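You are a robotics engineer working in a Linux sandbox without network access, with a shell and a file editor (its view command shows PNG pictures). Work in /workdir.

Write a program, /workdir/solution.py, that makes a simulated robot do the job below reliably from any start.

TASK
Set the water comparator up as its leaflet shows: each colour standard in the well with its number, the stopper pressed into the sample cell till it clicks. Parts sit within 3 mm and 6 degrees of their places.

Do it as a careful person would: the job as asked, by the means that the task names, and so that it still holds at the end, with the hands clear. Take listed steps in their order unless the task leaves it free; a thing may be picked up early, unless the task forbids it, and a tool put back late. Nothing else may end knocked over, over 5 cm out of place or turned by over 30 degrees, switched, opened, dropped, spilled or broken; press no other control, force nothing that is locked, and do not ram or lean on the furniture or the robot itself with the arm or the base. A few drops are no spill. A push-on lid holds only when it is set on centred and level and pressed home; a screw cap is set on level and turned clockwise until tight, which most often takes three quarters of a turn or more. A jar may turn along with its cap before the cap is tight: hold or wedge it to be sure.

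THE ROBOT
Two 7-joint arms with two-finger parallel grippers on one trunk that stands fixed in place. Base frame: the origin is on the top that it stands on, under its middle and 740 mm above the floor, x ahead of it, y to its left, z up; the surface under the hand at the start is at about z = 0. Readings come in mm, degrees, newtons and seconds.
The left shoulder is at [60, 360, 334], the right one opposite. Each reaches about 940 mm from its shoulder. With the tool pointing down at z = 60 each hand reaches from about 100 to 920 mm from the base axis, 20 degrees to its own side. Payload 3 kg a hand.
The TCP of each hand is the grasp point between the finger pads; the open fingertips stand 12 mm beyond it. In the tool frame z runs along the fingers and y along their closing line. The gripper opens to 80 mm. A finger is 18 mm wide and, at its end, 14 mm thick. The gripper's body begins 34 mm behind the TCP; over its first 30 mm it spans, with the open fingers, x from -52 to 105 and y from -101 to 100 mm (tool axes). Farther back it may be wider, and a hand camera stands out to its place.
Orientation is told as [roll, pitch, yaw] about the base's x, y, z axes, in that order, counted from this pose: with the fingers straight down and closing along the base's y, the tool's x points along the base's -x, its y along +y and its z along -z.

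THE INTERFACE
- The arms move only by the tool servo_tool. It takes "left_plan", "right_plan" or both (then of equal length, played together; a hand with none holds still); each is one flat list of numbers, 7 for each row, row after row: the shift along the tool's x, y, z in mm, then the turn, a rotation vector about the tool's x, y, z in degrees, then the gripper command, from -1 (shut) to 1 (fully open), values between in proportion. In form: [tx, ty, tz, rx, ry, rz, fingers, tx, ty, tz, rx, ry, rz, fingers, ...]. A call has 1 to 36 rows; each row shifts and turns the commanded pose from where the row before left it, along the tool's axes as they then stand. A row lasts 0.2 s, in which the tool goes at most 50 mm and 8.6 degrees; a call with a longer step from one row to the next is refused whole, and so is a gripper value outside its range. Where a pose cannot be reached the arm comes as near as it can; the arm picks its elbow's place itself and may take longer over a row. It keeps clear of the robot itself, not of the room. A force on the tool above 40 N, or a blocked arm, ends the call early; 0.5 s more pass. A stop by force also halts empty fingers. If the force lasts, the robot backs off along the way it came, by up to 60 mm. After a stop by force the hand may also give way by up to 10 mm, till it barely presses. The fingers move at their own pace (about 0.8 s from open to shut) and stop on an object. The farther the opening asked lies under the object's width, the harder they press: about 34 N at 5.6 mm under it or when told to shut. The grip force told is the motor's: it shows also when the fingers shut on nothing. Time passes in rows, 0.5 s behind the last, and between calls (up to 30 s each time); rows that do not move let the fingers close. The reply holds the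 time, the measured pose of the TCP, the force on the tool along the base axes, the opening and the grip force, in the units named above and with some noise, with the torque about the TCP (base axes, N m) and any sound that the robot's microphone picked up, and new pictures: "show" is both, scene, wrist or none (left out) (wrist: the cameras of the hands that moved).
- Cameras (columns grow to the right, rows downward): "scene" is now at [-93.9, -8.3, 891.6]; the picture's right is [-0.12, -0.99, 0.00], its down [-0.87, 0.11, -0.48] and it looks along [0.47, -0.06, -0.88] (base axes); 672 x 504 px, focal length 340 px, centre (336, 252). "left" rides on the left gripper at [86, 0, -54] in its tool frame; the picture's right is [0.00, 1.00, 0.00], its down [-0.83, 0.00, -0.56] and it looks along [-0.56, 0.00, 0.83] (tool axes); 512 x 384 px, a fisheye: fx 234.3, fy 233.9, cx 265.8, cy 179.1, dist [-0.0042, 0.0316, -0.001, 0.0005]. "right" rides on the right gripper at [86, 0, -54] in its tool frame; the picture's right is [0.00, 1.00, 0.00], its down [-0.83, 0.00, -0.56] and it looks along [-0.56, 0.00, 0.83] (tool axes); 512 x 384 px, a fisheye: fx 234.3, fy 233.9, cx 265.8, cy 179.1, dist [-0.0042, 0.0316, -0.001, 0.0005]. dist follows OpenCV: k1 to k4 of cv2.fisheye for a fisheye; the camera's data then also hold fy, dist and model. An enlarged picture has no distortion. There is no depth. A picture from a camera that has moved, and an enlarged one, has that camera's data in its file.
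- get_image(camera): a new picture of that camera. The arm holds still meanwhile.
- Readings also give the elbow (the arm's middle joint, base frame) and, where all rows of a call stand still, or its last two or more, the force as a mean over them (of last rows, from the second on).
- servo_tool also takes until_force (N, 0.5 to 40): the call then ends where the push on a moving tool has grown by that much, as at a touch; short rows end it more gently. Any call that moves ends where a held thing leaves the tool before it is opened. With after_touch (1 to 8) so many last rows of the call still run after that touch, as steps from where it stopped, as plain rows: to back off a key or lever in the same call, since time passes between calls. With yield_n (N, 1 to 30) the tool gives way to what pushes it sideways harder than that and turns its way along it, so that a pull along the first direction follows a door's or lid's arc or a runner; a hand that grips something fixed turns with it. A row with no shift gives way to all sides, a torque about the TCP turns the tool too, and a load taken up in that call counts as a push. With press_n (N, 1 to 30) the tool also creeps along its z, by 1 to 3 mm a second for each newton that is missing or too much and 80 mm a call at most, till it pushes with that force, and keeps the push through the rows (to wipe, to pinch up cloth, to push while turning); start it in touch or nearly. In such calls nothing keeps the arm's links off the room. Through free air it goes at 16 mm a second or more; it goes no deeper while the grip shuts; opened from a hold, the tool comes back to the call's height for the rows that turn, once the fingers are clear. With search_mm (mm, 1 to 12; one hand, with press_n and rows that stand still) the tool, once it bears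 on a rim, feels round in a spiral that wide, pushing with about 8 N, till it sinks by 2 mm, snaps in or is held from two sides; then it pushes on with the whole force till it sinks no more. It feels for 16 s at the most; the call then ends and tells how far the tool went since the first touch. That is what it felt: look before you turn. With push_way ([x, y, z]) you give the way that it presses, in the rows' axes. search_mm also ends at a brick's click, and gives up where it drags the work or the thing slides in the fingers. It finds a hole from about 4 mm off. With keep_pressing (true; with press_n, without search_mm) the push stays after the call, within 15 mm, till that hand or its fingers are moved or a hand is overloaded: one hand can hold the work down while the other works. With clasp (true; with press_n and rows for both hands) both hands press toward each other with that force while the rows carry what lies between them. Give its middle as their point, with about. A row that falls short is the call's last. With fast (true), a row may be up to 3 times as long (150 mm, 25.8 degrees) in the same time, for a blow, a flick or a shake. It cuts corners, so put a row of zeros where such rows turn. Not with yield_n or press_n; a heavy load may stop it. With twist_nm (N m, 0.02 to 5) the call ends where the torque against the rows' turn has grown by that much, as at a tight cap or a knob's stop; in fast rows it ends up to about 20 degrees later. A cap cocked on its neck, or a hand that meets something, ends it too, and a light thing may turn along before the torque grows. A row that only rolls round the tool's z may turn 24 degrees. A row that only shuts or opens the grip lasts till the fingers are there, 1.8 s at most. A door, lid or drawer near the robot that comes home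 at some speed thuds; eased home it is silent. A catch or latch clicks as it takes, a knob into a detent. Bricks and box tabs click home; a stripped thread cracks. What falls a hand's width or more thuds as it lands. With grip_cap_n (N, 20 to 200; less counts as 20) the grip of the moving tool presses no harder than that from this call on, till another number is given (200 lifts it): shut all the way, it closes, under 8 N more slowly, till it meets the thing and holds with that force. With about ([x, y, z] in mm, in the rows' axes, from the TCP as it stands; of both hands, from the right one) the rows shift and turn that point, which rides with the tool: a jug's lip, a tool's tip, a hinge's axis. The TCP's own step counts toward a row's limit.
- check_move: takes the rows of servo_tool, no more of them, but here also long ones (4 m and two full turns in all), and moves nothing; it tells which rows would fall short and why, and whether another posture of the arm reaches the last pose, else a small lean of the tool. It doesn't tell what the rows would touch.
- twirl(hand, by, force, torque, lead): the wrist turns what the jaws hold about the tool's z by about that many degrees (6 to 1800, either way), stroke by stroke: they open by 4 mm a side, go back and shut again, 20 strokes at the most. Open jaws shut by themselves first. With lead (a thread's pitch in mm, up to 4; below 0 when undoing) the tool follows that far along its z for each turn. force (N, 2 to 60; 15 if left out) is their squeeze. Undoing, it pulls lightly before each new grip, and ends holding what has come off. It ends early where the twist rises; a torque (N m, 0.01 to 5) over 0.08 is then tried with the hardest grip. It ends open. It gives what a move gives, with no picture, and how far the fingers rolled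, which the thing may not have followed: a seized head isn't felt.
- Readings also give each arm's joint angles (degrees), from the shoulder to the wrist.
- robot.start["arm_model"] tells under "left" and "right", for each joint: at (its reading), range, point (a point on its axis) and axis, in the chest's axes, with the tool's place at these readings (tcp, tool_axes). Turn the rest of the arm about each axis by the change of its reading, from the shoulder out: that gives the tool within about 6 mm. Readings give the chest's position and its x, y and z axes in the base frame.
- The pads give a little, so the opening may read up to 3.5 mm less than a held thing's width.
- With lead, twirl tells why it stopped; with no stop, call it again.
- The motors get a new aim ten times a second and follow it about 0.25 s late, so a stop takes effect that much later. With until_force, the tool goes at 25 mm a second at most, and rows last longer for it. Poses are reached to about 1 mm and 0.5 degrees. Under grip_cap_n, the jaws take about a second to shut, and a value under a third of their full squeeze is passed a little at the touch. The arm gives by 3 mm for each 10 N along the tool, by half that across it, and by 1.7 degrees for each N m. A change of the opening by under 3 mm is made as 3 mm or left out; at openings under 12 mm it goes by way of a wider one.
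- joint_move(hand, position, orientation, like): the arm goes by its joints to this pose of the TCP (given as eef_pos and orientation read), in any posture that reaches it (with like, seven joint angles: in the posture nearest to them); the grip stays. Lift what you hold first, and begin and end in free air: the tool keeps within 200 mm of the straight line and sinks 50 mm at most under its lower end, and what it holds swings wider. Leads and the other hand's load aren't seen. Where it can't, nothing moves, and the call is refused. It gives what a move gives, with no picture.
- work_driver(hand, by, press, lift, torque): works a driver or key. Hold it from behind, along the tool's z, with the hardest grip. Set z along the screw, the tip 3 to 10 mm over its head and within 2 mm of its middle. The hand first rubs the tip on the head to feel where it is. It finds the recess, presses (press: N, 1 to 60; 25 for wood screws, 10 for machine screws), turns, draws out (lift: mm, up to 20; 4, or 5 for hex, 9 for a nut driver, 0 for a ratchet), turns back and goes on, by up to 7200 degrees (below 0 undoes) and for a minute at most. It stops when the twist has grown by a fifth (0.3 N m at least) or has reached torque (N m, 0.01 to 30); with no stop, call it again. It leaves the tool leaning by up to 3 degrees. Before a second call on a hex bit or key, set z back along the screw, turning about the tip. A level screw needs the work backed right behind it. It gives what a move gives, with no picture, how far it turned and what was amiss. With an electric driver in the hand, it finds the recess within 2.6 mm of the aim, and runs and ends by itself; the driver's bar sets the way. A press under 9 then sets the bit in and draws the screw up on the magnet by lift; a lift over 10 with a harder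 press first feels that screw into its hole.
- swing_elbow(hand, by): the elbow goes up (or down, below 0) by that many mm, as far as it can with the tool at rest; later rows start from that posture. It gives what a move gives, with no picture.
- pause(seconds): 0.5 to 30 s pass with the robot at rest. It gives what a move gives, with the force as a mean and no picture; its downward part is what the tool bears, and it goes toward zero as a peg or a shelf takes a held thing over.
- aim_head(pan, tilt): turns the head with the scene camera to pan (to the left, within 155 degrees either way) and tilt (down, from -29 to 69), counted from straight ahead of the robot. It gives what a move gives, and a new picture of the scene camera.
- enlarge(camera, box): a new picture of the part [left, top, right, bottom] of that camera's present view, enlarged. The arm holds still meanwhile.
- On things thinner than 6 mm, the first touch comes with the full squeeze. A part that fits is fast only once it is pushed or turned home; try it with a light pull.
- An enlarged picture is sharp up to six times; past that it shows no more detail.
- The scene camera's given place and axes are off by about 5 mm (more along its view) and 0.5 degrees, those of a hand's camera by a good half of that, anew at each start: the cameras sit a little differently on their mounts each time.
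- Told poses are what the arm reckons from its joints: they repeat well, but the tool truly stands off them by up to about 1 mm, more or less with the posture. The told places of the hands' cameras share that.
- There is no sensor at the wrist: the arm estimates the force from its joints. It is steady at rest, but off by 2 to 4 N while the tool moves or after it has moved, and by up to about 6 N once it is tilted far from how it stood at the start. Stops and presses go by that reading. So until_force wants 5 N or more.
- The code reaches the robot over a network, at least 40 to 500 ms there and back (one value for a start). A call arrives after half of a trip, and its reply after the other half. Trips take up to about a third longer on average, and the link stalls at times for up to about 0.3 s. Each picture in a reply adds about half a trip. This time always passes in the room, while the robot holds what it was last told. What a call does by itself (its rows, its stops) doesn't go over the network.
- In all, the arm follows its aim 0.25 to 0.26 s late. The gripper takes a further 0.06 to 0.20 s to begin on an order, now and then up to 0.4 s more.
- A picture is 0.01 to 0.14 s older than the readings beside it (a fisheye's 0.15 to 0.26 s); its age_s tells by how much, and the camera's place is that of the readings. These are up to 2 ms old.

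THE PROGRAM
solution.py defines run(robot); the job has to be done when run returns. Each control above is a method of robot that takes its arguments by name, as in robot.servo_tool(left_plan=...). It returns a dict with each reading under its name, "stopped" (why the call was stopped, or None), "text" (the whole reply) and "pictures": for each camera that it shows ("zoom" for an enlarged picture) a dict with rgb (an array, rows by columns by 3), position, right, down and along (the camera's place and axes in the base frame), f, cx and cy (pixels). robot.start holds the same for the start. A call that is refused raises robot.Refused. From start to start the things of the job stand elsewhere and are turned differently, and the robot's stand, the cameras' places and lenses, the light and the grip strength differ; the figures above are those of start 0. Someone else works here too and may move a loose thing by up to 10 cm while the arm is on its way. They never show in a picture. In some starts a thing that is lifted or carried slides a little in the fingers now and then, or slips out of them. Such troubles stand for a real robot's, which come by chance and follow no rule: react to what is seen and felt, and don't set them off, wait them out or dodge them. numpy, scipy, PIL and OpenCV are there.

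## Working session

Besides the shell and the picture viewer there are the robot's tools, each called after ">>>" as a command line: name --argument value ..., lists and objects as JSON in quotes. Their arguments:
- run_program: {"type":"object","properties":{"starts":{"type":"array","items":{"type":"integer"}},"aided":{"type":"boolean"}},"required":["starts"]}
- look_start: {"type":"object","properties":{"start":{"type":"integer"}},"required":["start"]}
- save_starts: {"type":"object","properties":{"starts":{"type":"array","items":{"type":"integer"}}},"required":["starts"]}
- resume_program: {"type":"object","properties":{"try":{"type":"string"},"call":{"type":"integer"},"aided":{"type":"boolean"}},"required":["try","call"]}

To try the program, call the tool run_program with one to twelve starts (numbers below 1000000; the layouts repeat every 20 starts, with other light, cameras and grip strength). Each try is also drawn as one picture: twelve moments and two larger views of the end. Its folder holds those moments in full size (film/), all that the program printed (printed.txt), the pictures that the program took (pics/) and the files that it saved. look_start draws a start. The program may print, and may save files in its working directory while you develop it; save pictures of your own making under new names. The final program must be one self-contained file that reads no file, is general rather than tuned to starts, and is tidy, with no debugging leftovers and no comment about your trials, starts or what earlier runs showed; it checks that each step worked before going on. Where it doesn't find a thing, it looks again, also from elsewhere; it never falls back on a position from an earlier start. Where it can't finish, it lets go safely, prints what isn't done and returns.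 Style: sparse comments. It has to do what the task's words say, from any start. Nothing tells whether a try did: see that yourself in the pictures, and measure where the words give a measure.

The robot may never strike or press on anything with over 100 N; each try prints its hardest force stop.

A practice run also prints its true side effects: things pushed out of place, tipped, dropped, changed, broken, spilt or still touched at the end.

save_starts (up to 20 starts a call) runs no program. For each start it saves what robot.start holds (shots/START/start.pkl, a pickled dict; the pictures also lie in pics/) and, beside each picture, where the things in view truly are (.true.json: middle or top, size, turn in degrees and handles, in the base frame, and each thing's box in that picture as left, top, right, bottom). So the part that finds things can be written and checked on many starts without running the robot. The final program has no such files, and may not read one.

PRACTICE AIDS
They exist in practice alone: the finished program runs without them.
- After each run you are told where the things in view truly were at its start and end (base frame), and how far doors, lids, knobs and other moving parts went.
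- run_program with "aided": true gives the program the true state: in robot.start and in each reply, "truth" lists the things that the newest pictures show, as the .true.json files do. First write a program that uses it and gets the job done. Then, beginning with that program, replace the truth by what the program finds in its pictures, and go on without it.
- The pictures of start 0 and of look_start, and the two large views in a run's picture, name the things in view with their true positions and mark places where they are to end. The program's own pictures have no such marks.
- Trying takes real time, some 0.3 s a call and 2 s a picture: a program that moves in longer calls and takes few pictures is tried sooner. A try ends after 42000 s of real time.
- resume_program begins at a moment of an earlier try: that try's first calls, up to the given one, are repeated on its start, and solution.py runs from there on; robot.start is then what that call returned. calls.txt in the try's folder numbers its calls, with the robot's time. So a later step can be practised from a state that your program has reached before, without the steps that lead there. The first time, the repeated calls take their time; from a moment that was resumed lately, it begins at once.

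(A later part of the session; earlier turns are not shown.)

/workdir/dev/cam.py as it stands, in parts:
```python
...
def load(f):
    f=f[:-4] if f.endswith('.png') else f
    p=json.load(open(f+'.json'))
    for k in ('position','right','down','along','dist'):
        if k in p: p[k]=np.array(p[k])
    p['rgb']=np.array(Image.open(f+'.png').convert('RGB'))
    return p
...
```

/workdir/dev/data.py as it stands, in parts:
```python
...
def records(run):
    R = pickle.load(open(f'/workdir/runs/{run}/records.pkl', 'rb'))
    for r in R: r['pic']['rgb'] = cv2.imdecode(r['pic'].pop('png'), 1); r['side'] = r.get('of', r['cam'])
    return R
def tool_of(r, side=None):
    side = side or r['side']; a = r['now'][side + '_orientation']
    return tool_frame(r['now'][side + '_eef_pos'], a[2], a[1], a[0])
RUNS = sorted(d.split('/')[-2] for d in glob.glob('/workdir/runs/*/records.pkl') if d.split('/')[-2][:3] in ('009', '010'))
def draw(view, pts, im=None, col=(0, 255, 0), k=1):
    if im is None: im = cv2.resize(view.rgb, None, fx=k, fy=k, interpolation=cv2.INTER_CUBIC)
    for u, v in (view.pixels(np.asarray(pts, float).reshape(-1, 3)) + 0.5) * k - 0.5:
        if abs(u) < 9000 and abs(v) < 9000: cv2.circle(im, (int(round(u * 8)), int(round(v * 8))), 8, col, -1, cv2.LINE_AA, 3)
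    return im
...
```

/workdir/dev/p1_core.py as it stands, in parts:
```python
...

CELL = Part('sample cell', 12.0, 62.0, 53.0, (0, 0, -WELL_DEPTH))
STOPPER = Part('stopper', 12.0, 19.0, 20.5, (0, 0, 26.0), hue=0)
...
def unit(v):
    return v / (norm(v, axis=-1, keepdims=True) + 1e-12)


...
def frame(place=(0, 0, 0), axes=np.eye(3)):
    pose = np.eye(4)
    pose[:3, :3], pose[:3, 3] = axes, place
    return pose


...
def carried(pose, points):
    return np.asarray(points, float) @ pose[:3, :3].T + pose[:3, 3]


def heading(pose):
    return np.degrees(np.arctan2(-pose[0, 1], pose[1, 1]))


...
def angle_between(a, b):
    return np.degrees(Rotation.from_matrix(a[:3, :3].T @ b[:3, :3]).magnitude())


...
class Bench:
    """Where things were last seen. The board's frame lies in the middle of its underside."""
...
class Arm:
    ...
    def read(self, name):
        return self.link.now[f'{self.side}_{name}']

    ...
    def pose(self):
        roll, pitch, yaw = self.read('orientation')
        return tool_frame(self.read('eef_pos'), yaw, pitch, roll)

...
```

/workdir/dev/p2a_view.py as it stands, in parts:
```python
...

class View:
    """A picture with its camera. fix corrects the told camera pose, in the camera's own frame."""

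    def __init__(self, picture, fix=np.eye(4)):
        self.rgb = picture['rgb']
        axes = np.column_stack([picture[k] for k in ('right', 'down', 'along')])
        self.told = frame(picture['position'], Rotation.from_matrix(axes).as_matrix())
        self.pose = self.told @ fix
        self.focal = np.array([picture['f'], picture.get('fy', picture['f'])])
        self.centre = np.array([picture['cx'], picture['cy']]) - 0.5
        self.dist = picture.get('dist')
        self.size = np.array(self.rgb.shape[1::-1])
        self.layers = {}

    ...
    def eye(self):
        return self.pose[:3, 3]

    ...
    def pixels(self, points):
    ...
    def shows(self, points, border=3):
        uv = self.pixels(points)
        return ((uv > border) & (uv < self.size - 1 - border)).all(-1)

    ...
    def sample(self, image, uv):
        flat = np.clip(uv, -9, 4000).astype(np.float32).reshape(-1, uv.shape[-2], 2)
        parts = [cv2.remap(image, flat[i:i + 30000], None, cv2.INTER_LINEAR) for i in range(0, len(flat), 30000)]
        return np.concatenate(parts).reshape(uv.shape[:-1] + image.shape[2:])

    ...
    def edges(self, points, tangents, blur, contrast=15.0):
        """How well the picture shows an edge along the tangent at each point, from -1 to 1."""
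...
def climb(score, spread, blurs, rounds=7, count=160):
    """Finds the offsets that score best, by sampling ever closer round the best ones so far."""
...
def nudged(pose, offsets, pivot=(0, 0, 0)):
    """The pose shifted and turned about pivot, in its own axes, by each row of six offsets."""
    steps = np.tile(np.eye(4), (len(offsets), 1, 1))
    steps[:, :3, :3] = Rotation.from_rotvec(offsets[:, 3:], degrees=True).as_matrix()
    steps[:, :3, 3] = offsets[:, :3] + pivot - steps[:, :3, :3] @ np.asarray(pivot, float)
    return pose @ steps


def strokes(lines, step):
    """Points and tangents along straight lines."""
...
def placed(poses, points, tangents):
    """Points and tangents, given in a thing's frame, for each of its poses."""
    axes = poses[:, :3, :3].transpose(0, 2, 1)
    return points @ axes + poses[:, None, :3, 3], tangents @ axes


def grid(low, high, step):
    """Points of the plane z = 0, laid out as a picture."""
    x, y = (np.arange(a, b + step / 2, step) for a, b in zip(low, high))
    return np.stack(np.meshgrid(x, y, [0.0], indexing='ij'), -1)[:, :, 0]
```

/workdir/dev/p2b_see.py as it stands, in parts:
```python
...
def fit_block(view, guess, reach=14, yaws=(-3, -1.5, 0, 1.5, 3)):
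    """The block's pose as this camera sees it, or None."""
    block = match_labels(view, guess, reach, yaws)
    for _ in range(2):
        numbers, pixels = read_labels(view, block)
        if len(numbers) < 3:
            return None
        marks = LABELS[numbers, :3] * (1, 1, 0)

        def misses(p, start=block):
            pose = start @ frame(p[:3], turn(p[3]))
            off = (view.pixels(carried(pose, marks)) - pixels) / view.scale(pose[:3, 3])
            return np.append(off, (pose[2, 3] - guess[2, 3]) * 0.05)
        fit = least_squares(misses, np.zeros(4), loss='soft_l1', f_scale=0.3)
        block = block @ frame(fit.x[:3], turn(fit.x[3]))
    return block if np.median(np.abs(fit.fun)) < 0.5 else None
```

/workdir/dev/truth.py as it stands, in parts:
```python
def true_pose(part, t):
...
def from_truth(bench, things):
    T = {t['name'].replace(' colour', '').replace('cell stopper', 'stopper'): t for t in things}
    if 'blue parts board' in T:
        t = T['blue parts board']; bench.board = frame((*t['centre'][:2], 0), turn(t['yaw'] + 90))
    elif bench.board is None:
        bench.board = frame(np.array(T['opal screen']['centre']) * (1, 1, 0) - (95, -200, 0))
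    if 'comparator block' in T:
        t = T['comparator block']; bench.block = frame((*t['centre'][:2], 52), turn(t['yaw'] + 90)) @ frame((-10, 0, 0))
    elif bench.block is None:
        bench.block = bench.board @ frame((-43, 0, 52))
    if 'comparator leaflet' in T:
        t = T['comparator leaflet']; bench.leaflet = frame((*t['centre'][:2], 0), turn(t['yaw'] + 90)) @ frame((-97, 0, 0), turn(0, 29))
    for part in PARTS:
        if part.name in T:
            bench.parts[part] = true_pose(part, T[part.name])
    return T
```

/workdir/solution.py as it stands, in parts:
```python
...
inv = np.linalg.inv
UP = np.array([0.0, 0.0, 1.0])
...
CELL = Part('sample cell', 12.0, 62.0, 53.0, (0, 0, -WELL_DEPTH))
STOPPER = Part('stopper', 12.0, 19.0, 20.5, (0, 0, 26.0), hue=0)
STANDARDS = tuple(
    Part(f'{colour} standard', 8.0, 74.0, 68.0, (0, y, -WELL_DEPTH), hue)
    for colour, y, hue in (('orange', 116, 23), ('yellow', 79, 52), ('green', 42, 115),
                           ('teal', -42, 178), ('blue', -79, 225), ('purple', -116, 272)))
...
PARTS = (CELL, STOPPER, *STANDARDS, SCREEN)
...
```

View /workdir/pics/a.png

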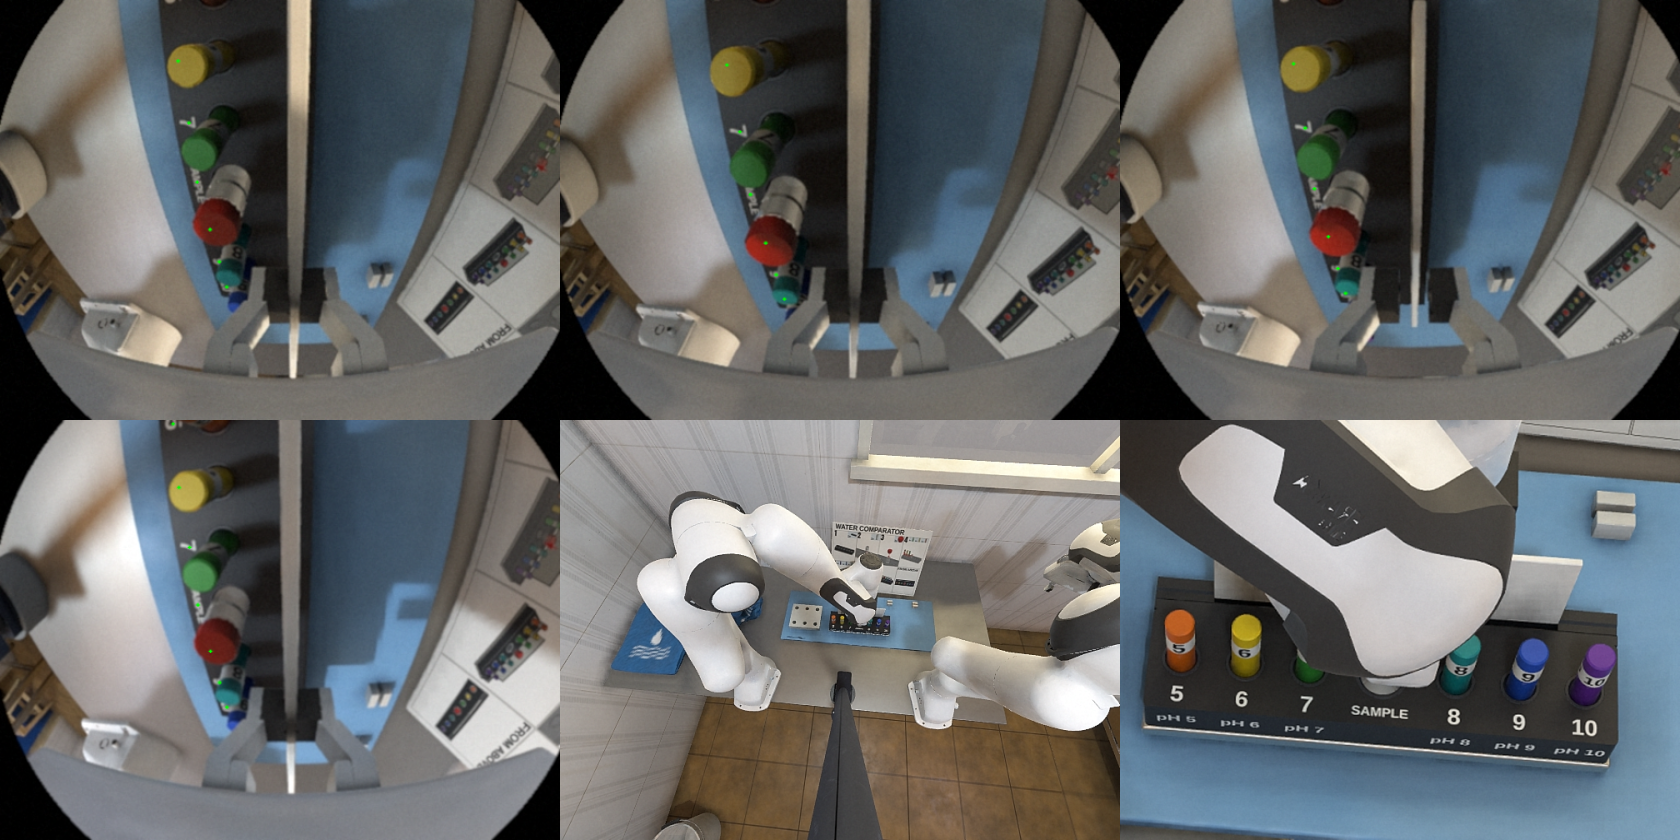

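```bash
cd /workdir
cat > dev/t7.py <<'E'
exec(open('/workdir/dev/data.py').read())
cal=pickle.load(open('pics/cal_true.pkl','rb')); acc=[]; k=16
for (name,side),p in cal.items():
    if (name,side)==('010_start10','left'): continue
    F=[r for r in records(name) if r['tag']=='fingers' and r['side']==side]
    T=tool_of(F[0]); v0=View(F[0]['pic'],frame(p[:3],Rotation.from_rotvec(p[3:6],degrees=True).as_matrix()))
    W=v0.pose@inv(v0.told); row=[]
    for r,s in zip(F[1:],(-1,1)):
        v=View(r['pic']); v.pose=W@v.told; v.pose[:3,3]=v0.eye
        g=grid((-16,28),(30,60),1/k); P=np.stack([np.full(g.shape[:2],9.),s*g[...,1],14-g[...,0]-16],-1)
        im=v.sample(v.rgb.astype(np.float32),v.pixels(carried(T,P))).mean(2); row.append(im)
    acc.append(row)
acc=np.array(acc); print(acc.shape)
A=np.hstack([acc[:,0].mean(0),acc[:,1].mean(0),acc[1,0],acc[3,1]])
A=cv2.cvtColor(np.clip(255*(A/150)**.6,0,255).astype(np.uint8),cv2.COLOR_GRAY2BGR); w=acc.shape[-1]
for j in range(4):
  for z in range(14,-33,-2):
    for y in range(28,61,2): cv2.circle(A,(j*w+(y-28)*k,(14-z)*k),2 if z%10==0 and y%10==0 else 1,(0,0,255) if z%10==0 and y%10==0 else (0,255,0),-1)
cv2.imwrite('pics/a.png',A)
E
python3 dev/t7.py
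```

```text
(13, 2, 737, 513)
```

View /workdir/pics/a.png

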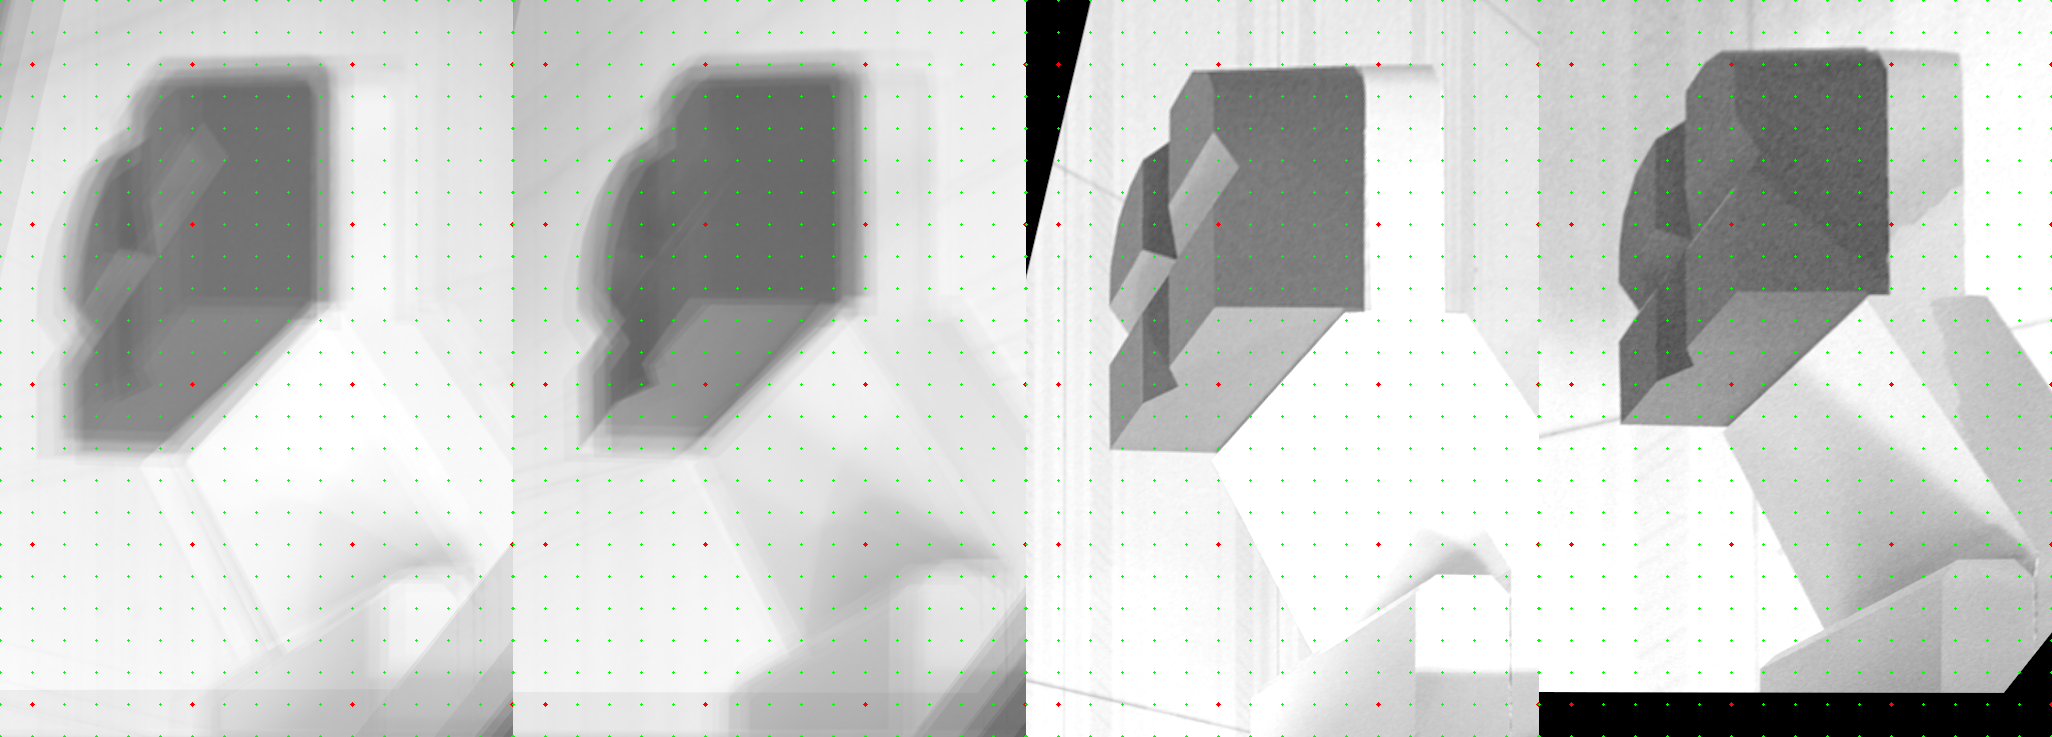

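```bash
cd /workdir; python3 - <<'E'
s=open('dev/p2a_view.py').read()
s=s.replace('''fix corrects the told camera pose, in the camera's own frame."""''','''fix corrects the told camera pose, in the base frame."""''').replace("self.pose = self.told @ fix","self.pose = fix @ self.told")
open('dev/p2a_view.py','w').write(s)
s=open('dev/p2b_see.py').read()
s=s.replace('''    return block if np.median(np.abs(fit.fun)) < 0.5 else None
''','''    return block if np.median(np.abs(fit.fun)) < 0.5 else None


def fit_pads(view, tool, opening):
    """How far the hand's camera sits off its told place, along the tool's axes, and how sure that is."""
    rim = np.array([[(8.7, 9.2, -4), (8.7, 9.2, 9)], [(8.7, 0, 10), (8.7, 8, 10)], [(-8.7, 0, -4.6), (-8.7, 0, 2)],
                    [(-8.7, 0.5, -4.6), (-8.7, 7.5, -4.6)], [(8, 8, -4.6), (-8, 8, -4.6)]])
    face = np.array([(x, y, z) for x, z in ((8.7, 7), (8.7, 2), (8.7, -3), (0, -4.6), (-5, -4.6)) for y in (1, 6)])
    rim, face = (np.vstack([(p + (0, opening / 2, 0)) * (1, side, 1) for side in (1, -1)]) for p in (rim, face))
    points, tangents = strokes(rim, 1.0)
    grey = cv2.GaussianBlur(view.rgb.astype(np.float32).mean(2), (0, 0), 1.5)
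    light = grey / (grey + np.percentile(grey[view.size[1] // 2:], 60))

    def score(offsets, blur):
        poses = nudged(tool, np.hstack([-offsets, 0 * offsets]))
        dark = 1 - view.sample(light, view.pixels(placed(poses, face, face)[0])).mean(1)
        return view.edges(*placed(poses, points, tangents), blur, 40).mean(1) + dark * blur / 2
    offset, _ = climb(score, (3.5, 3, 3.5), (3, 1.5, 0.8), count=300)
    return offset, view.edges(*placed(tool[None] @ frame(-offset), points, tangents), 0.8).mean()
''')
open('dev/p2b_see.py','w').write(s)
E
cat >> dev/data.py <<'E'
np.set_printoptions(suppress=True,linewidth=200,precision=2)
def shot(s):
    S=pickle.load(open(f'/workdir/shots/{s}/start.pkl','rb'))
    T=[t for c in ['scene','left','right'] for t in json.load(open(f'/workdir/shots/{s}/pics/000_{c}.true.json'))['things']]
    return S,T
def hand_view(r, off):
    return View(r['pic'], frame(tool_of(r)[:3,:3]@off))
def offsets(R):
    return {r['cam']:fit_pads(View(r['pic']),tool_of(r),80)[0] for r in R if r['tag']=='fingers' and r['cam']!='zoom'}
E
cat > dev/t8.py <<'E'
exec(open('/workdir/dev/data.py').read())
E=[]; ims=[]
for name in RUNS:
    R=records(name); S,_=shot(int(name.split('start')[1]))
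    for side in ('left','right'):
        r=[r for r in R if r['tag']=='fingers' and r['cam']==side][0]
        off,q=fit_pads(View(r['pic']),tool_of(r),r['now'][side+'_grip_width'])
        r0=dict(pic=S['pictures'][side],now=S,side=side); off0,q0=fit_pads(View(r0['pic']),tool_of(r0),80)
        e=[]
        for r in R:
            if r['cam']==side and r['tag'] in ('near','after') and r['part']!='opal screen':
                b=Bench(); from_truth(b,r['truth'].values()); B=fit_block(hand_view(r,off),b.block)
                if B is None: continue
                T=tool_of(r); s=carried(inv(b.block),T[:3,3])*(1,1,0)
                e.append([*(carried(B,s)-carried(b.block,s))@T[:3,:3],heading(B)-heading(b.block)])
        if e: E.append(np.mean(e,0))
        print(name,side,off,round(q,2),off0-off,round(q0,2),'block err',np.mean(e,0) if e else '',np.std(e,0) if e else '')
print(np.mean(E,0),np.std(E,0))
E
time python3 dev/t8.py
```

```text
009_start1 left [-2.22 -1.63  0.74] 0.83 [-0.03  0.28  0.44] 0.79 block err [-0.74 -0.85 -0.11  0.09] [0.15 0.12 0.07 0.02]
009_start1 right [-1.77 -5.25  1.35] 0.8 [-0.32  0.36  0.23] 0.7 block err [-0.22  0.14  0.84 -0.34] [0.55 0.21 0.87 0.05]
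009_start3 left [-0.55 -1.96  0.21] 0.85 [0.23 0.16 0.14] 0.82 block err [-0.92 -0.25  0.43 -0.21] [0.1  0.3  0.1  0.07]
009_start3 right [-3.08  2.09  6.26] 0.78 [-0.45  0.71 -0.17] 0.79 block err [-1.   -0.48  0.25 -0.04] [0.33 0.21 0.57 0.02]
010_start10 left [-2.02  1.88 -1.17] 0.81 [ 0.38 -0.15 -0.4 ] 0.81 block err [-0.09  0.08  0.55 -0.11] [0.07 0.02 0.07 0.  ]
010_start10 right [-2.45 -3.54  0.97] 0.78 [ 0.51  0.6  -0.21] 0.76 block err [-0.42 -0.42  0.69  0.11] [0.14 0.16 0.09 0.04]
010_start16 left [2.32 0.42 0.56] 0.85 [0.36 0.21 0.13] 0.84 block err [-1.29 -0.74  0.57  0.03] [0.12 0.03 0.09 0.01]
010_start16 right [-0.48  0.47  1.36] 0.79 [-0.95  0.45  0.14] 0.73 block err  
010_start2 left [ 1.88 -0.2  -1.18] 0.82 [ 0.14 -0.37  0.17] 0.78 block err [-0.35  0.98  0.5   0.31] [0.15 0.04 0.1  0.02]
010_start2 right [-5.1   2.25  4.29] 0.83 [-0.42  0.6   0.01] 0.75 block err [ 0.29 -0.73  0.78  0.29] [0.16 0.11 0.15 0.03]
010_start4 left [-2.1  -1.46  2.47] 0.83 [-0.34  0.61 -0.13] 0.79 block err [-0.24  0.39  0.9  -0.26] [0.07 0.15 0.08 0.02]
010_start4 right [-0.09 -1.66 -3.03] 0.77 [ 0.06 -0.1   0.1 ] 0.73 block err  
010_start5 left [-2.07 -1.6   3.53] 0.83 [-0.47 -0.23 -0.46] 0.81 block err [0.01 1.02 1.4  0.08] [0.14 0.04 0.11 0.01]
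010_start5 right [-1.4  0.5  2.2] 0.78 [-0.13  0.83 -0.22] 0.71 block err [-0.23 -1.67  1.19 -0.12] [0.14 0.15 0.3  0.05]
010_start6 left [ 2.55 -1.63 -0.29] 0.82 [0.11 0.62 0.22] 0.83 block err [ 0.62 -0.94  0.67  0.06] [0.24 0.3  0.37 0.05]
010_start6 right [ 0.14  1.23 -3.74] 0.77 [ 0.78  0.06 -0.15] 0.61 block err [-0.59  0.74  0.32  0.36] [0.1  0.05 0.11 0.01]
[-0.37 -0.19  0.64  0.02] [0.49 0.76 0.37 0.21]
real	0m13.781s
user	0m13.463s
sys	0m0.287s
```

```bash
cd /workdir; cat > dev/t9.py <<'E'
exec(open('/workdir/dev/data.py').read())
ims=[]
rim = np.array([[(8.7, 9.2, -4), (8.7, 9.2, 9)], [(8.7, 0, 10), (8.7, 8, 10)], [(-8.7, 0, -4.6), (-8.7, 0, 2)],
                    [(-8.7, 0.5, -4.6), (-8.7, 7.5, -4.6)], [(8, 8, -4.6), (-8, 8, -4.6)]])
P=strokes(np.vstack([(rim+(0,40,0))*(1,s,1) for s in (1,-1)]),2)[0]
for name in ('009_start3','010_start16','010_start5'):
    R=records(name); S,_=shot(int(name.split('start')[1])); side='right'
    for r in ([r for r in R if r['tag']=='fingers' and r['cam']==side][0], dict(pic=S['pictures'][side],now=S,side=side)):
        off,q=fit_pads(View(r['pic']),tool_of(r),80); v=hand_view(r,off)
        print(name,(inv(tool_of(r))@v.told)[:3,3],(inv(tool_of(r))@v.pose)[:3,3], r['now']['right_grip_width'])
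        im=draw(v,carried(tool_of(r),P),k=5); u=int(v.pixels(carried(tool_of(r),(0,0,0)))[0]*5); w=int(v.pixels(carried(tool_of(r),(0,0,0)))[1]*5)
        ims.append(np.hstack([im[w-190:w+130,u-650:u-330],im[w-190:w+130,u+330:u+650]]))
cv2.imwrite('pics/a.png',np.vstack([np.hstack(ims[i:i+2]) for i in (0,2,4)])[...,::-1])
E
python3 dev/t9.py
```

```text
009_start3 [ 85.82  -0.09 -54.  ] [ 82.74   2.   -47.74] 80.0
009_start3 [ 86.31  -0.7  -53.85] [ 82.77   2.09 -47.76] 80.0
010_start16 [ 85.7   -0.14 -53.7 ] [ 85.31   0.33 -52.4 ] 79.9
010_start16 [ 86.8  -0.8 -53.9] [ 85.37   0.12 -52.4 ] 79.9
010_start5 [ 85.42   1.22 -54.35] [ 84.09   1.73 -52.21] 79.9
010_start5 [ 85.4    0.65 -54.05] [ 83.86   1.98 -52.07] 79.9
```

View /workdir/pics/a.png

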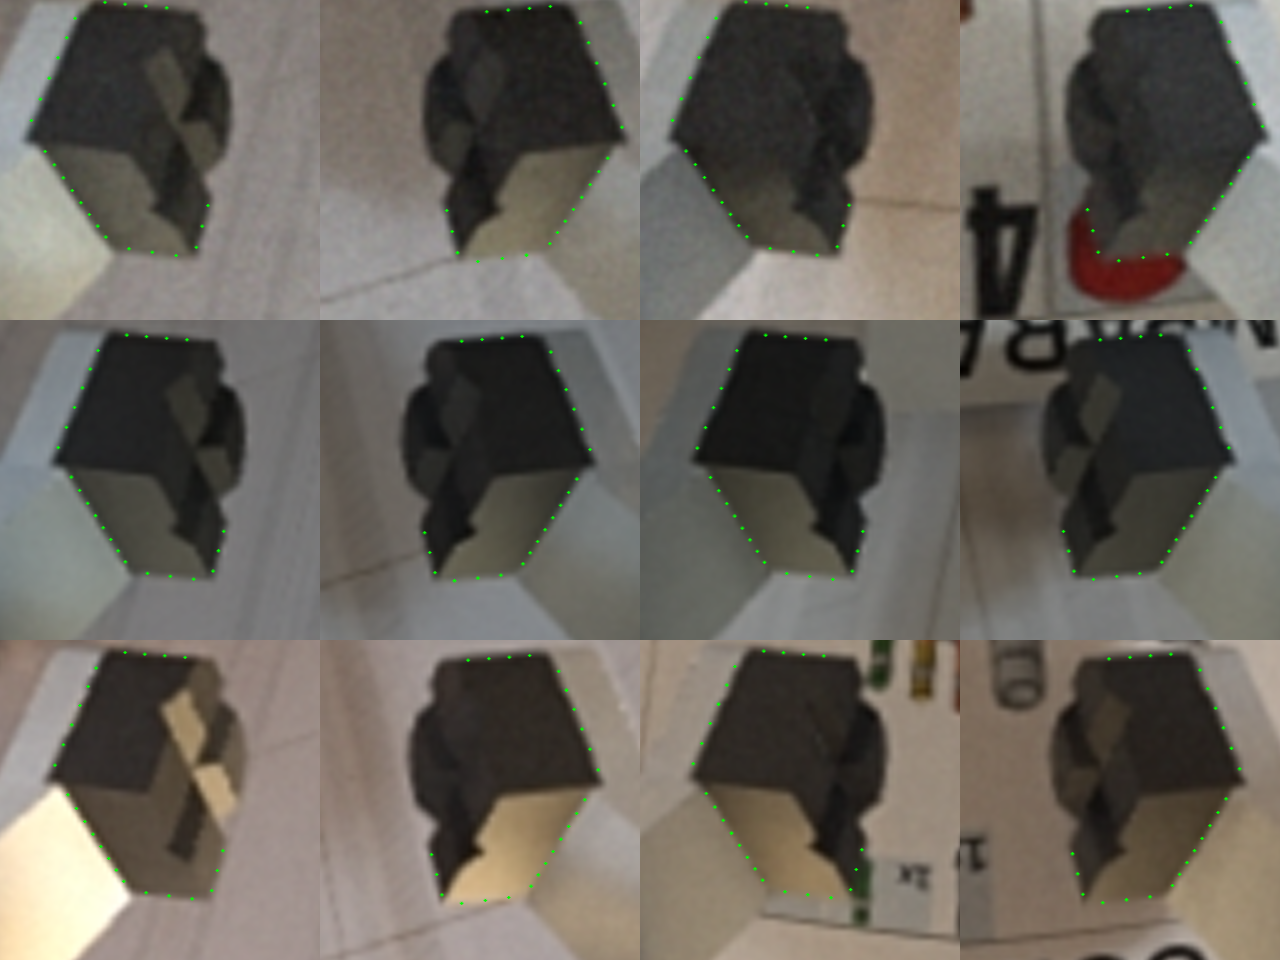

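```bash
cd /workdir
python3 - <<'E'
s=open('dev/p2a_view.py').read()
s=s.replace('''    """A picture with its camera. fix corrects the told camera pose, in the base frame."""

    def __init__(self, picture, fix=np.eye(4)):
        self.rgb = picture['rgb']
        axes = np.column_stack([picture[k] for k in ('right', 'down', 'along')])
        self.told = frame(picture['position'], Rotation.from_matrix(axes).as_matrix())
        self.pose = fix @ self.told
''','''    """A picture with its camera, which stands at the told pose unless a better one is given."""

    def __init__(self, picture, pose=None):
        self.rgb = picture['rgb']
        self.pose = told_pose(picture) if pose is None else pose
''').replace('''class View:''','''def told_pose(picture):
    axes = np.column_stack([picture[k] for k in ('right', 'down', 'along')])
    return frame(picture['position'], Rotation.from_matrix(axes).as_matrix())


class View:''')
open('dev/p2a_view.py','w').write(s)
s=open('dev/p2b_see.py').read()
s=s.replace('''"""How far the hand's camera sits off its told place, along the tool's axes, and how sure that is."""''','''"""The camera's pose on the hand, from where it sees the finger pads, and how well they match."""''')
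s=s.replace('''    return offset, view.edges(*placed(tool[None] @ frame(-offset), points, tangents), 0.8).mean()''','''    tool = tool @ frame(-offset)
    return inv(tool) @ view.pose, view.edges(*placed(tool[None], points, tangents), 0.8).mean()''')
open('dev/p2b_see.py','w').write(s)
s=open('dev/data.py').read()
s=s.replace("return View(r['pic'], frame(tool_of(r)[:3,:3]@off))","return View(r['pic'], tool_of(r)@off)")
open('dev/data.py','w').write(s)
s=open('dev/t8.py').read()
s=s.replace("print(name,side,off,round(q,2),off0-off,","print(name,side,off[:3,3],round(q,2),(off0-off)[:3,3],round(angle_between(off0,off),2),")
open('dev/t8.py','w').write(s)
E
python3 dev/t8.py
```

```text
009_start1 left [ 84.72  -1.05 -52.77] 0.83 [ 0.03 -0.05 -0.01] 0.04 0.79 block err [-0.49 -0.5   0.26  0.1 ] [0.13 0.18 0.05 0.04]
009_start1 right [ 85.15  -4.92 -52.8 ] 0.8 [-0.14  0.14 -0.13] 0.03 0.7 block err [-0.25  0.32  0.76 -0.28] [0.49 0.25 0.89 0.05]
009_start3 left [ 86.    -2.44 -53.74] 0.85 [0.07 0.13 0.14] 0.09 0.82 block err [-0.38 -0.25  0.47 -0.19] [0.08 0.3  0.1  0.08]
009_start3 right [ 82.74   2.   -47.74] 0.78 [ 0.03  0.09 -0.02] 0.05 0.79 block err [-1.41  0.21  0.32 -0.02] [0.37 0.18 0.58 0.04]
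010_start10 left [ 83.67   1.95 -55.22] 0.81 [ 0.1  -0.02  0.05] 0.09 0.81 block err [ 0.04 -0.04  0.58 -0.15] [0.09 0.06 0.11 0.01]
010_start10 right [ 83.44  -2.52 -53.08] 0.78 [ 0.02 -0.07  0.04] 0.1 0.76 block err [-0.11 -0.01  0.66  0.1 ] [0.21 0.12 0.12 0.04]
010_start16 left [ 88.89  -0.07 -53.2 ] 0.85 [ 0.19  0.1  -0.02] 0.05 0.84 block err [-0.89 -0.53  0.57  0.05] [0.03 0.14 0.15 0.  ]
010_start16 right [ 85.22   0.32 -52.35] 0.79 [ 0.15 -0.2  -0.06] 0.19 0.73 block err  
010_start2 left [ 87.59  -0.54 -54.93] 0.82 [ 0.04 -0.13  0.07] 0.09 0.78 block err [-0.34  0.49  0.69  0.38] [0.08 0.11 0.1  0.04]
010_start2 right [ 80.08   2.72 -50.01] 0.83 [-0.2   0.03  0.11] 0.06 0.75 block err [ 0.09 -0.06  0.61  0.35] [0.15 0.08 0.1  0.06]
010_start4 left [ 84.63  -0.7  -51.48] 0.83 [0.03 0.01 0.02] 0.07 0.79 block err [-0.44  0.67  0.67 -0.23] [0.03 0.14 0.02 0.01]
010_start4 right [ 87.07  -1.11 -56.93] 0.77 [0.1  0.05 0.01] 0.04 0.73 block err  
010_start5 left [ 82.88  -1.56 -50.52] 0.83 [ 0.17 -0.02  0.04] 0.07 0.81 block err [-0.43  0.68  1.22  0.07] [0.1  0.11 0.14 0.02]
010_start5 right [ 84.02   1.73 -52.16] 0.78 [-0.16  0.26  0.08] 0.03 0.71 block err [-0.13 -0.88  0.86 -0.08] [0.16 0.19 0.34 0.05]
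010_start6 left [ 88.53  -0.36 -53.8 ] 0.82 [ 0.03  0.09 -0.08] 0.07 0.83 block err [ 0.48 -0.29  1.09  0.04] [0.42 0.32 0.32 0.06]
010_start6 right [ 86.87   1.91 -57.64] 0.77 [-0.05  0.24 -0.2 ] 0.15 0.61 block err [-0.07  0.49  0.12  0.46] [0.1  0.08 0.06 0.  ]
[-0.31  0.02  0.63  0.04] [0.44 0.46 0.29 0.22]
```

```bash
cd /workdir; cat > dev/t10.py <<'E'
exec(open('/workdir/dev/data.py').read())
ims=[]; k=6
for name in ('009_start3','010_start5'):
    R=records(name); M=offsets(R)
    for i,r in enumerate(R):
        if r['cam']=='zoom' and r['side'] in M and (r['tag'],r['part']) in (('near','sample cell'),('hover','sample cell'),('hover','stopper'),('near','orange standard'),('near','yellow standard')):
            part=[p for p in PARTS if p.name==r['part']][0]; T=true_pose(part,r['truth'][part.name]); T=frame(T[:3,3])
            r0=R[i-1]; v=View(r['pic'],tool_of(r0)@M[r['side']]@inv(told_pose(r0['pic']))@told_pose(r['pic']))
            d=unit((v.eye-T[:3,3])*(1,1,0)); s=np.cross(UP,d)
            g=grid((-20,-18),(90,18),1/k)[::-1]; P=T[:3,3]+g[...,:1]*UP+g[...,1:2]*s
            im=v.sample(v.rgb,v.pixels(P)); im=(255*(im/255.)**.75).astype(np.uint8)
            for z in range(0,81,2):
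                for y in (-15,15): cv2.circle(im,((y+18)*k,(90-z)*k),2 if z%10==0 else 1,(255,0,0) if z%10==0 else (0,255,0),-1)
            ims.append(im)
cv2.imwrite('pics/a.png',np.hstack([ims[i] for i in (0,1,3,4,5,6,7,8,9)])[...,::-1])
E
python3 dev/t10.py; python3 - <<'E'
exec(open('/workdir/dev/data.py').read())
for s in range(20):
    S,T=shot(s); D={t['name']:t for t in T}; b=D['blue parts board']['centre']
    print(s,b[:2],[ (np.subtract(D[n]['centre'],b)[:2].astype(int).tolist(),D[n]['yaw']) if n in D else None for n in ('comparator leaflet','sample cell','cell stopper')],S['head pan, tilt'],round(S['pictures']['scene']['f']))
E
```

```text
0 [347.0, 0.0] [([247, -68], -91.0), ([-30, -313], 125.0), ([63, -258], 147.0)] [-7.1, 61.6] 340
1 [347.0, 0.0] [([262, -29], -94.0), ([-148, -124], 48.0), ([-11, -309], 38.0)] [4.1, 64.9] 308
2 [347.0, 0.0] [([259, 10], -92.0), ([-109, -127], 50.0), ([48, -254], 110.0)] [6.2, 64.2] 307
3 [347.0, -50.0] [([260, -55], -92.0), ([-121, -231], -61.0), ([62, -236], -134.0)] [5.2, 66.0] 253
4 [347.0, -50.0] [([272, 18], -92.0), ([-62, -224], 89.0), ([50, -303], 46.0)] [-9.2, 61.4] 304
5 [347.0, 50.0] [([253, -66], -90.0), ([-77, -195], -80.0), ([-2, -264], -172.0)] [0.4, 61.3] 263Traceback (most recent call last):
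  File "<stdin>", line 3, in <module>
KeyError: 'blue parts board'
```

View /workdir/pics/a.png

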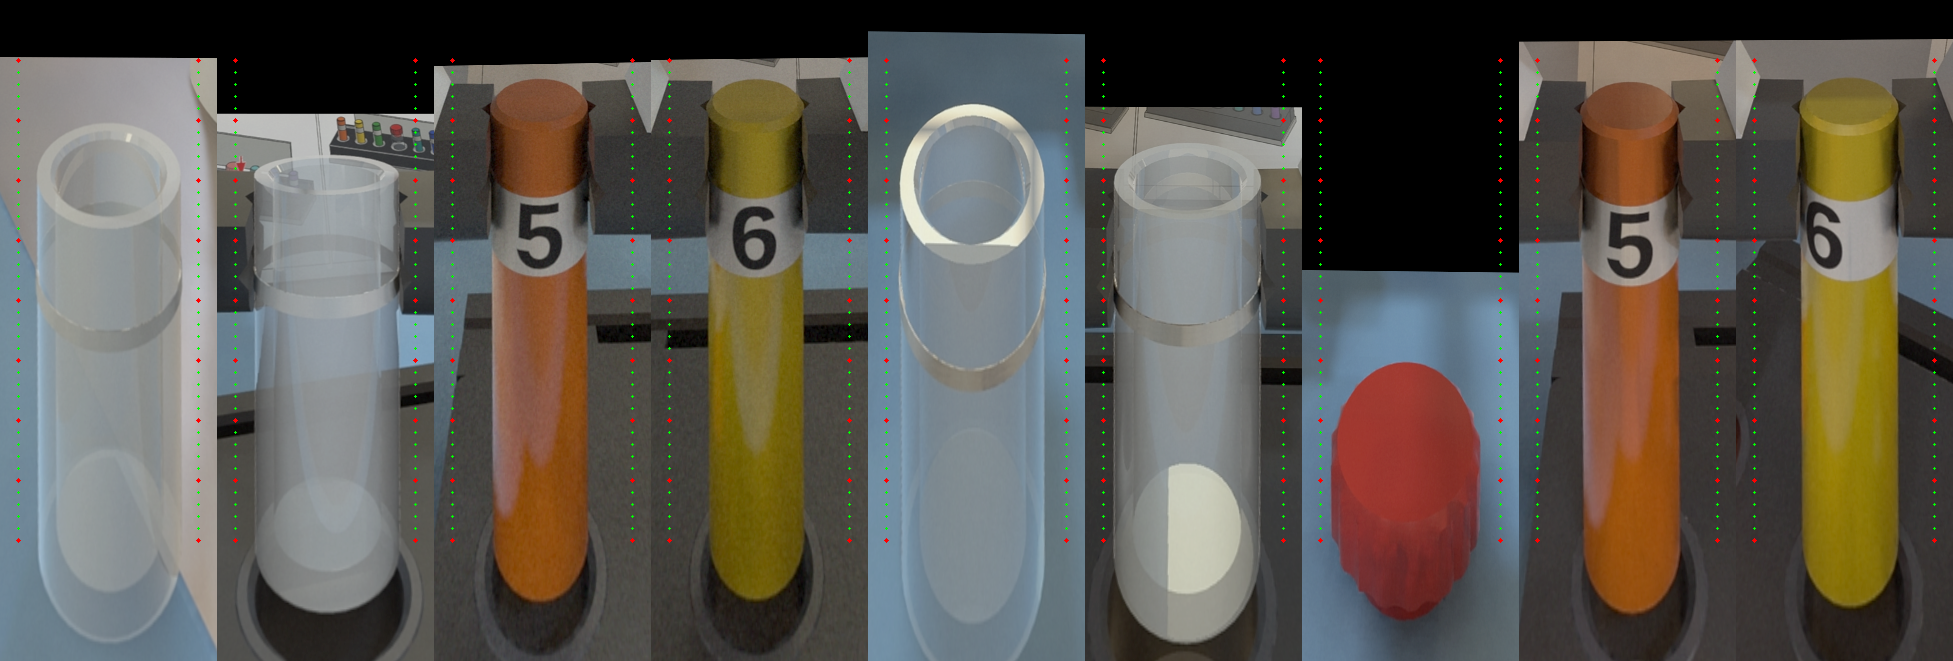

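```bash
cd /workdir
cat > dev/t11.py <<'E'
exec(open('/workdir/dev/data.py').read())
from collections import defaultdict
D=defaultdict(list)
def add(key,v,P):
    if v.shows(P[None]).all(): D[key].append(v.sample(v.hsv(),v.pixels(P[None]))[0])
for name in RUNS:
    R=records(name); M=offsets(R)
    for r in R:
        b=Bench(); from_truth(b,r['truth'].values())
        if r['cam'] in M and r['tag'] in ('hover','near','after'):
            v=hand_view(r,M[r['cam']]); p=[p for p in PARTS if p.name==r['part']][0]
            if p.hue is not None:
                T=b.parts[p]; add((p.name,'hand top'),v,carried(T,(0,0,p.height)))
                if p is not STOPPER: add((p.name,'hand side'),v,carried(T,(0,0,42))+8*unit((v.eye-T[:3,3])*(1,1,0)))
            if r['tag']=='near': add(('board','hand'),v,carried(b.block,(-60,0,-40)))
        if r['cam']=='zoom' and r['tag']=='survey':
            v=View(r['pic']); B=fit_block(View(R[2]['pic']),b.block); v.pose=b.block@inv(B)@v.pose
            for p in (STOPPER,*STANDARDS): add((p.name,'head'),v,carried(b.parts[p],(0,0,p.height-2)))
            add(('board','head'),v,carried(b.block,(-60,0,-40)))
for k in sorted(D):
    a=np.array(D[k]); a[:,0]=np.where(a[:,0]>320,a[:,0]-360,a[:,0]); print(k,len(a),*[np.percentile(a[:,i],[0,10,50,90,100]).round(2 if i==1 else 0) for i in range(3)])
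for s in range(20):
    S,T=shot(s); b=Bench(); from_truth(b,T); L=[t for t in T if 'leaflet' in t['name']]
    print(s,b.board[:2,3],(L[0]['centre']-b.board[:3,3])[:2] if L else '',*[carried(inv(b.board),b.parts[p][:3,3])[:2] if p in b.parts else None for p in (CELL,STOPPER)],end=' | ')
E
python3 dev/t11.py
```

```text
('blue standard', 'hand side') 15 [219. 220. 224. 232. 239.] [0.28 0.41 0.7  0.84 0.86] [ 56.  76.  91. 120. 135.]
('blue standard', 'hand top') 15 [221. 222. 226. 229. 235.] [0.4  0.49 0.71 0.77 0.77] [ 52.  74. 113. 135. 151.]
('blue standard', 'head') 9 [224. 224. 225. 226. 227.] [0.64 0.69 0.74 0.77 0.79] [ 84. 105. 128. 148. 152.]
('board', 'hand') 52 [202. 205. 209. 212. 212.] [0.27 0.29 0.39 0.41 0.47] [100. 110. 133. 155. 174.]
('board', 'head') 8 [203. 205. 208. 210. 212.] [0.33 0.34 0.35 0.41 0.42] [ 91. 109. 130. 145. 149.]
('green standard', 'hand side') 15 [109. 110. 115. 125. 134.] [0.37 0.42 0.56 0.71 0.73] [ 56.  63.  79. 100. 102.]
('green standard', 'hand top') 15 [103. 103. 111. 115. 116.] [0.45 0.48 0.57 0.64 0.66] [ 53.  59.  92. 115. 126.]
('green standard', 'head') 16 [112. 113. 116. 119. 120.] [0.57 0.58 0.6  0.62 0.62] [ 82.  99. 109. 125. 126.]
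('orange standard', 'hand side') 19 [16. 18. 20. 24. 25.] [0.62 0.65 0.76 0.94 0.94] [ 84.  89. 115. 140. 157.]
('orange standard', 'hand top') 19 [19. 19. 20. 22. 23.] [0.64 0.67 0.79 0.86 0.88] [ 77.  79. 114. 160. 195.]
('orange standard', 'head') 12 [20. 21. 23. 25. 25.] [0.81 0.82 0.83 0.85 0.85] [128. 144. 165. 170. 171.]
('purple standard', 'hand side') 15 [254. 262. 267. 288. 299.] [0.2  0.28 0.53 0.69 0.75] [ 46.  66.  77. 105. 127.]
('purple standard', 'hand top') 15 [266. 269. 273. 289. 293.] [0.36 0.45 0.61 0.65 0.66] [ 46.  47.  93. 130. 138.]
('purple standard', 'head') 11 [266. 267. 275. 280. 282.] [0.57 0.58 0.59 0.64 0.64] [ 77.  84. 108. 125. 132.]
('stopper', 'hand top') 24 [-1.  3.  5. 12. 72.] [0.02 0.29 0.67 0.82 0.85] [ 62.  87. 110. 167. 200.]
('stopper', 'head') 9 [ 3.  3.  4. 16. 60.] [0.06 0.59 0.78 0.81 0.83] [124. 133. 155. 183. 255.]
('teal standard', 'hand side') 15 [172. 173. 180. 184. 187.] [0.21 0.35 0.6  0.88 0.9 ] [ 48.  52.  64.  97. 104.]
('teal standard', 'hand top') 15 [165. 169. 177. 182. 184.] [0.34 0.42 0.66 0.74 0.75] [ 44.  58.  89. 105. 110.]
('teal standard', 'head') 16 [173. 174. 180. 182. 183.] [0.64 0.65 0.69 0.75 0.78] [ 92.  96. 104. 118. 126.]
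('yellow standard', 'hand side') 15 [40. 43. 47. 51. 53.] [0.62 0.66 0.78 0.95 0.96] [ 73.  96. 119. 145. 161.]
('yellow standard', 'hand top') 15 [39. 41. 45. 49. 50.] [0.61 0.7  0.8  0.88 0.9 ] [ 66.  88. 126. 176. 193.]
('yellow standard', 'head') 8 [46. 46. 49. 52. 53.] [0.83 0.83 0.85 0.86 0.86] [133. 140. 151. 188. 203.]
0 [347.   0.] [247. -68.] [ -30. -313.] [  63. -258.] | 1 [347.   0.] [262. -29.] [-148. -124.] [ -11. -309.] | 2 [347.   0.] [259.  10.] [-109. -127.] [  48. -254.] | 3 [347. -50.] [260. -55.] [-121. -231.] [  62. -236.] | 4 [347. -50.] [272.  18.] [ -62. -224.] [  50. -303.] | 5 [347.  50.] [253. -66.] [ -77. -195.] [  -2. -264.] | 6 [ 297. -100.] [271.  19.] [ -32. -223.] [ -17. -338.] | 7 [347.  50.] [255.  45.] [ -88. -341.] [  56. -273.] | 8 [347.   0.] [269. -35.] [-120. -284.] [ -16. -337.] | 9 [347.   0.] [251. -70.] [ -65. -349.] [  26. -325.] | 10 [347. 100.] [265. -29.] [-111. -230.] [  46. -309.] | 11 [347.   0.] [267.   5.] [-119. -141.] [  34. -334.] | 12 [347.   0.] [267.  -8.] [ -69. -189.] [  39. -349.] | 13 [347.   0.] [275.  85.] [-204.88 -114.7 ] [  11. -326.] | 14 [347.  50.] [282.   1.] [-122. -210.] [  33. -319.] | 15 [347.   0.] [285. -82.] [-124. -268.] [  40. -308.] | 16 [297.  50.] [262.   7.] [ -90. -287.] [  47. -303.] | 17 [347. -50.] [259.  54.] [ -51. -343.] [  60. -242.] | 18 [347.   0.] [283.  28.] [ -93. -291.] [  46. -308.] | 19 [347. -50.] [279. -12.] [ -28. -365.] [  46. -318.] | 
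```

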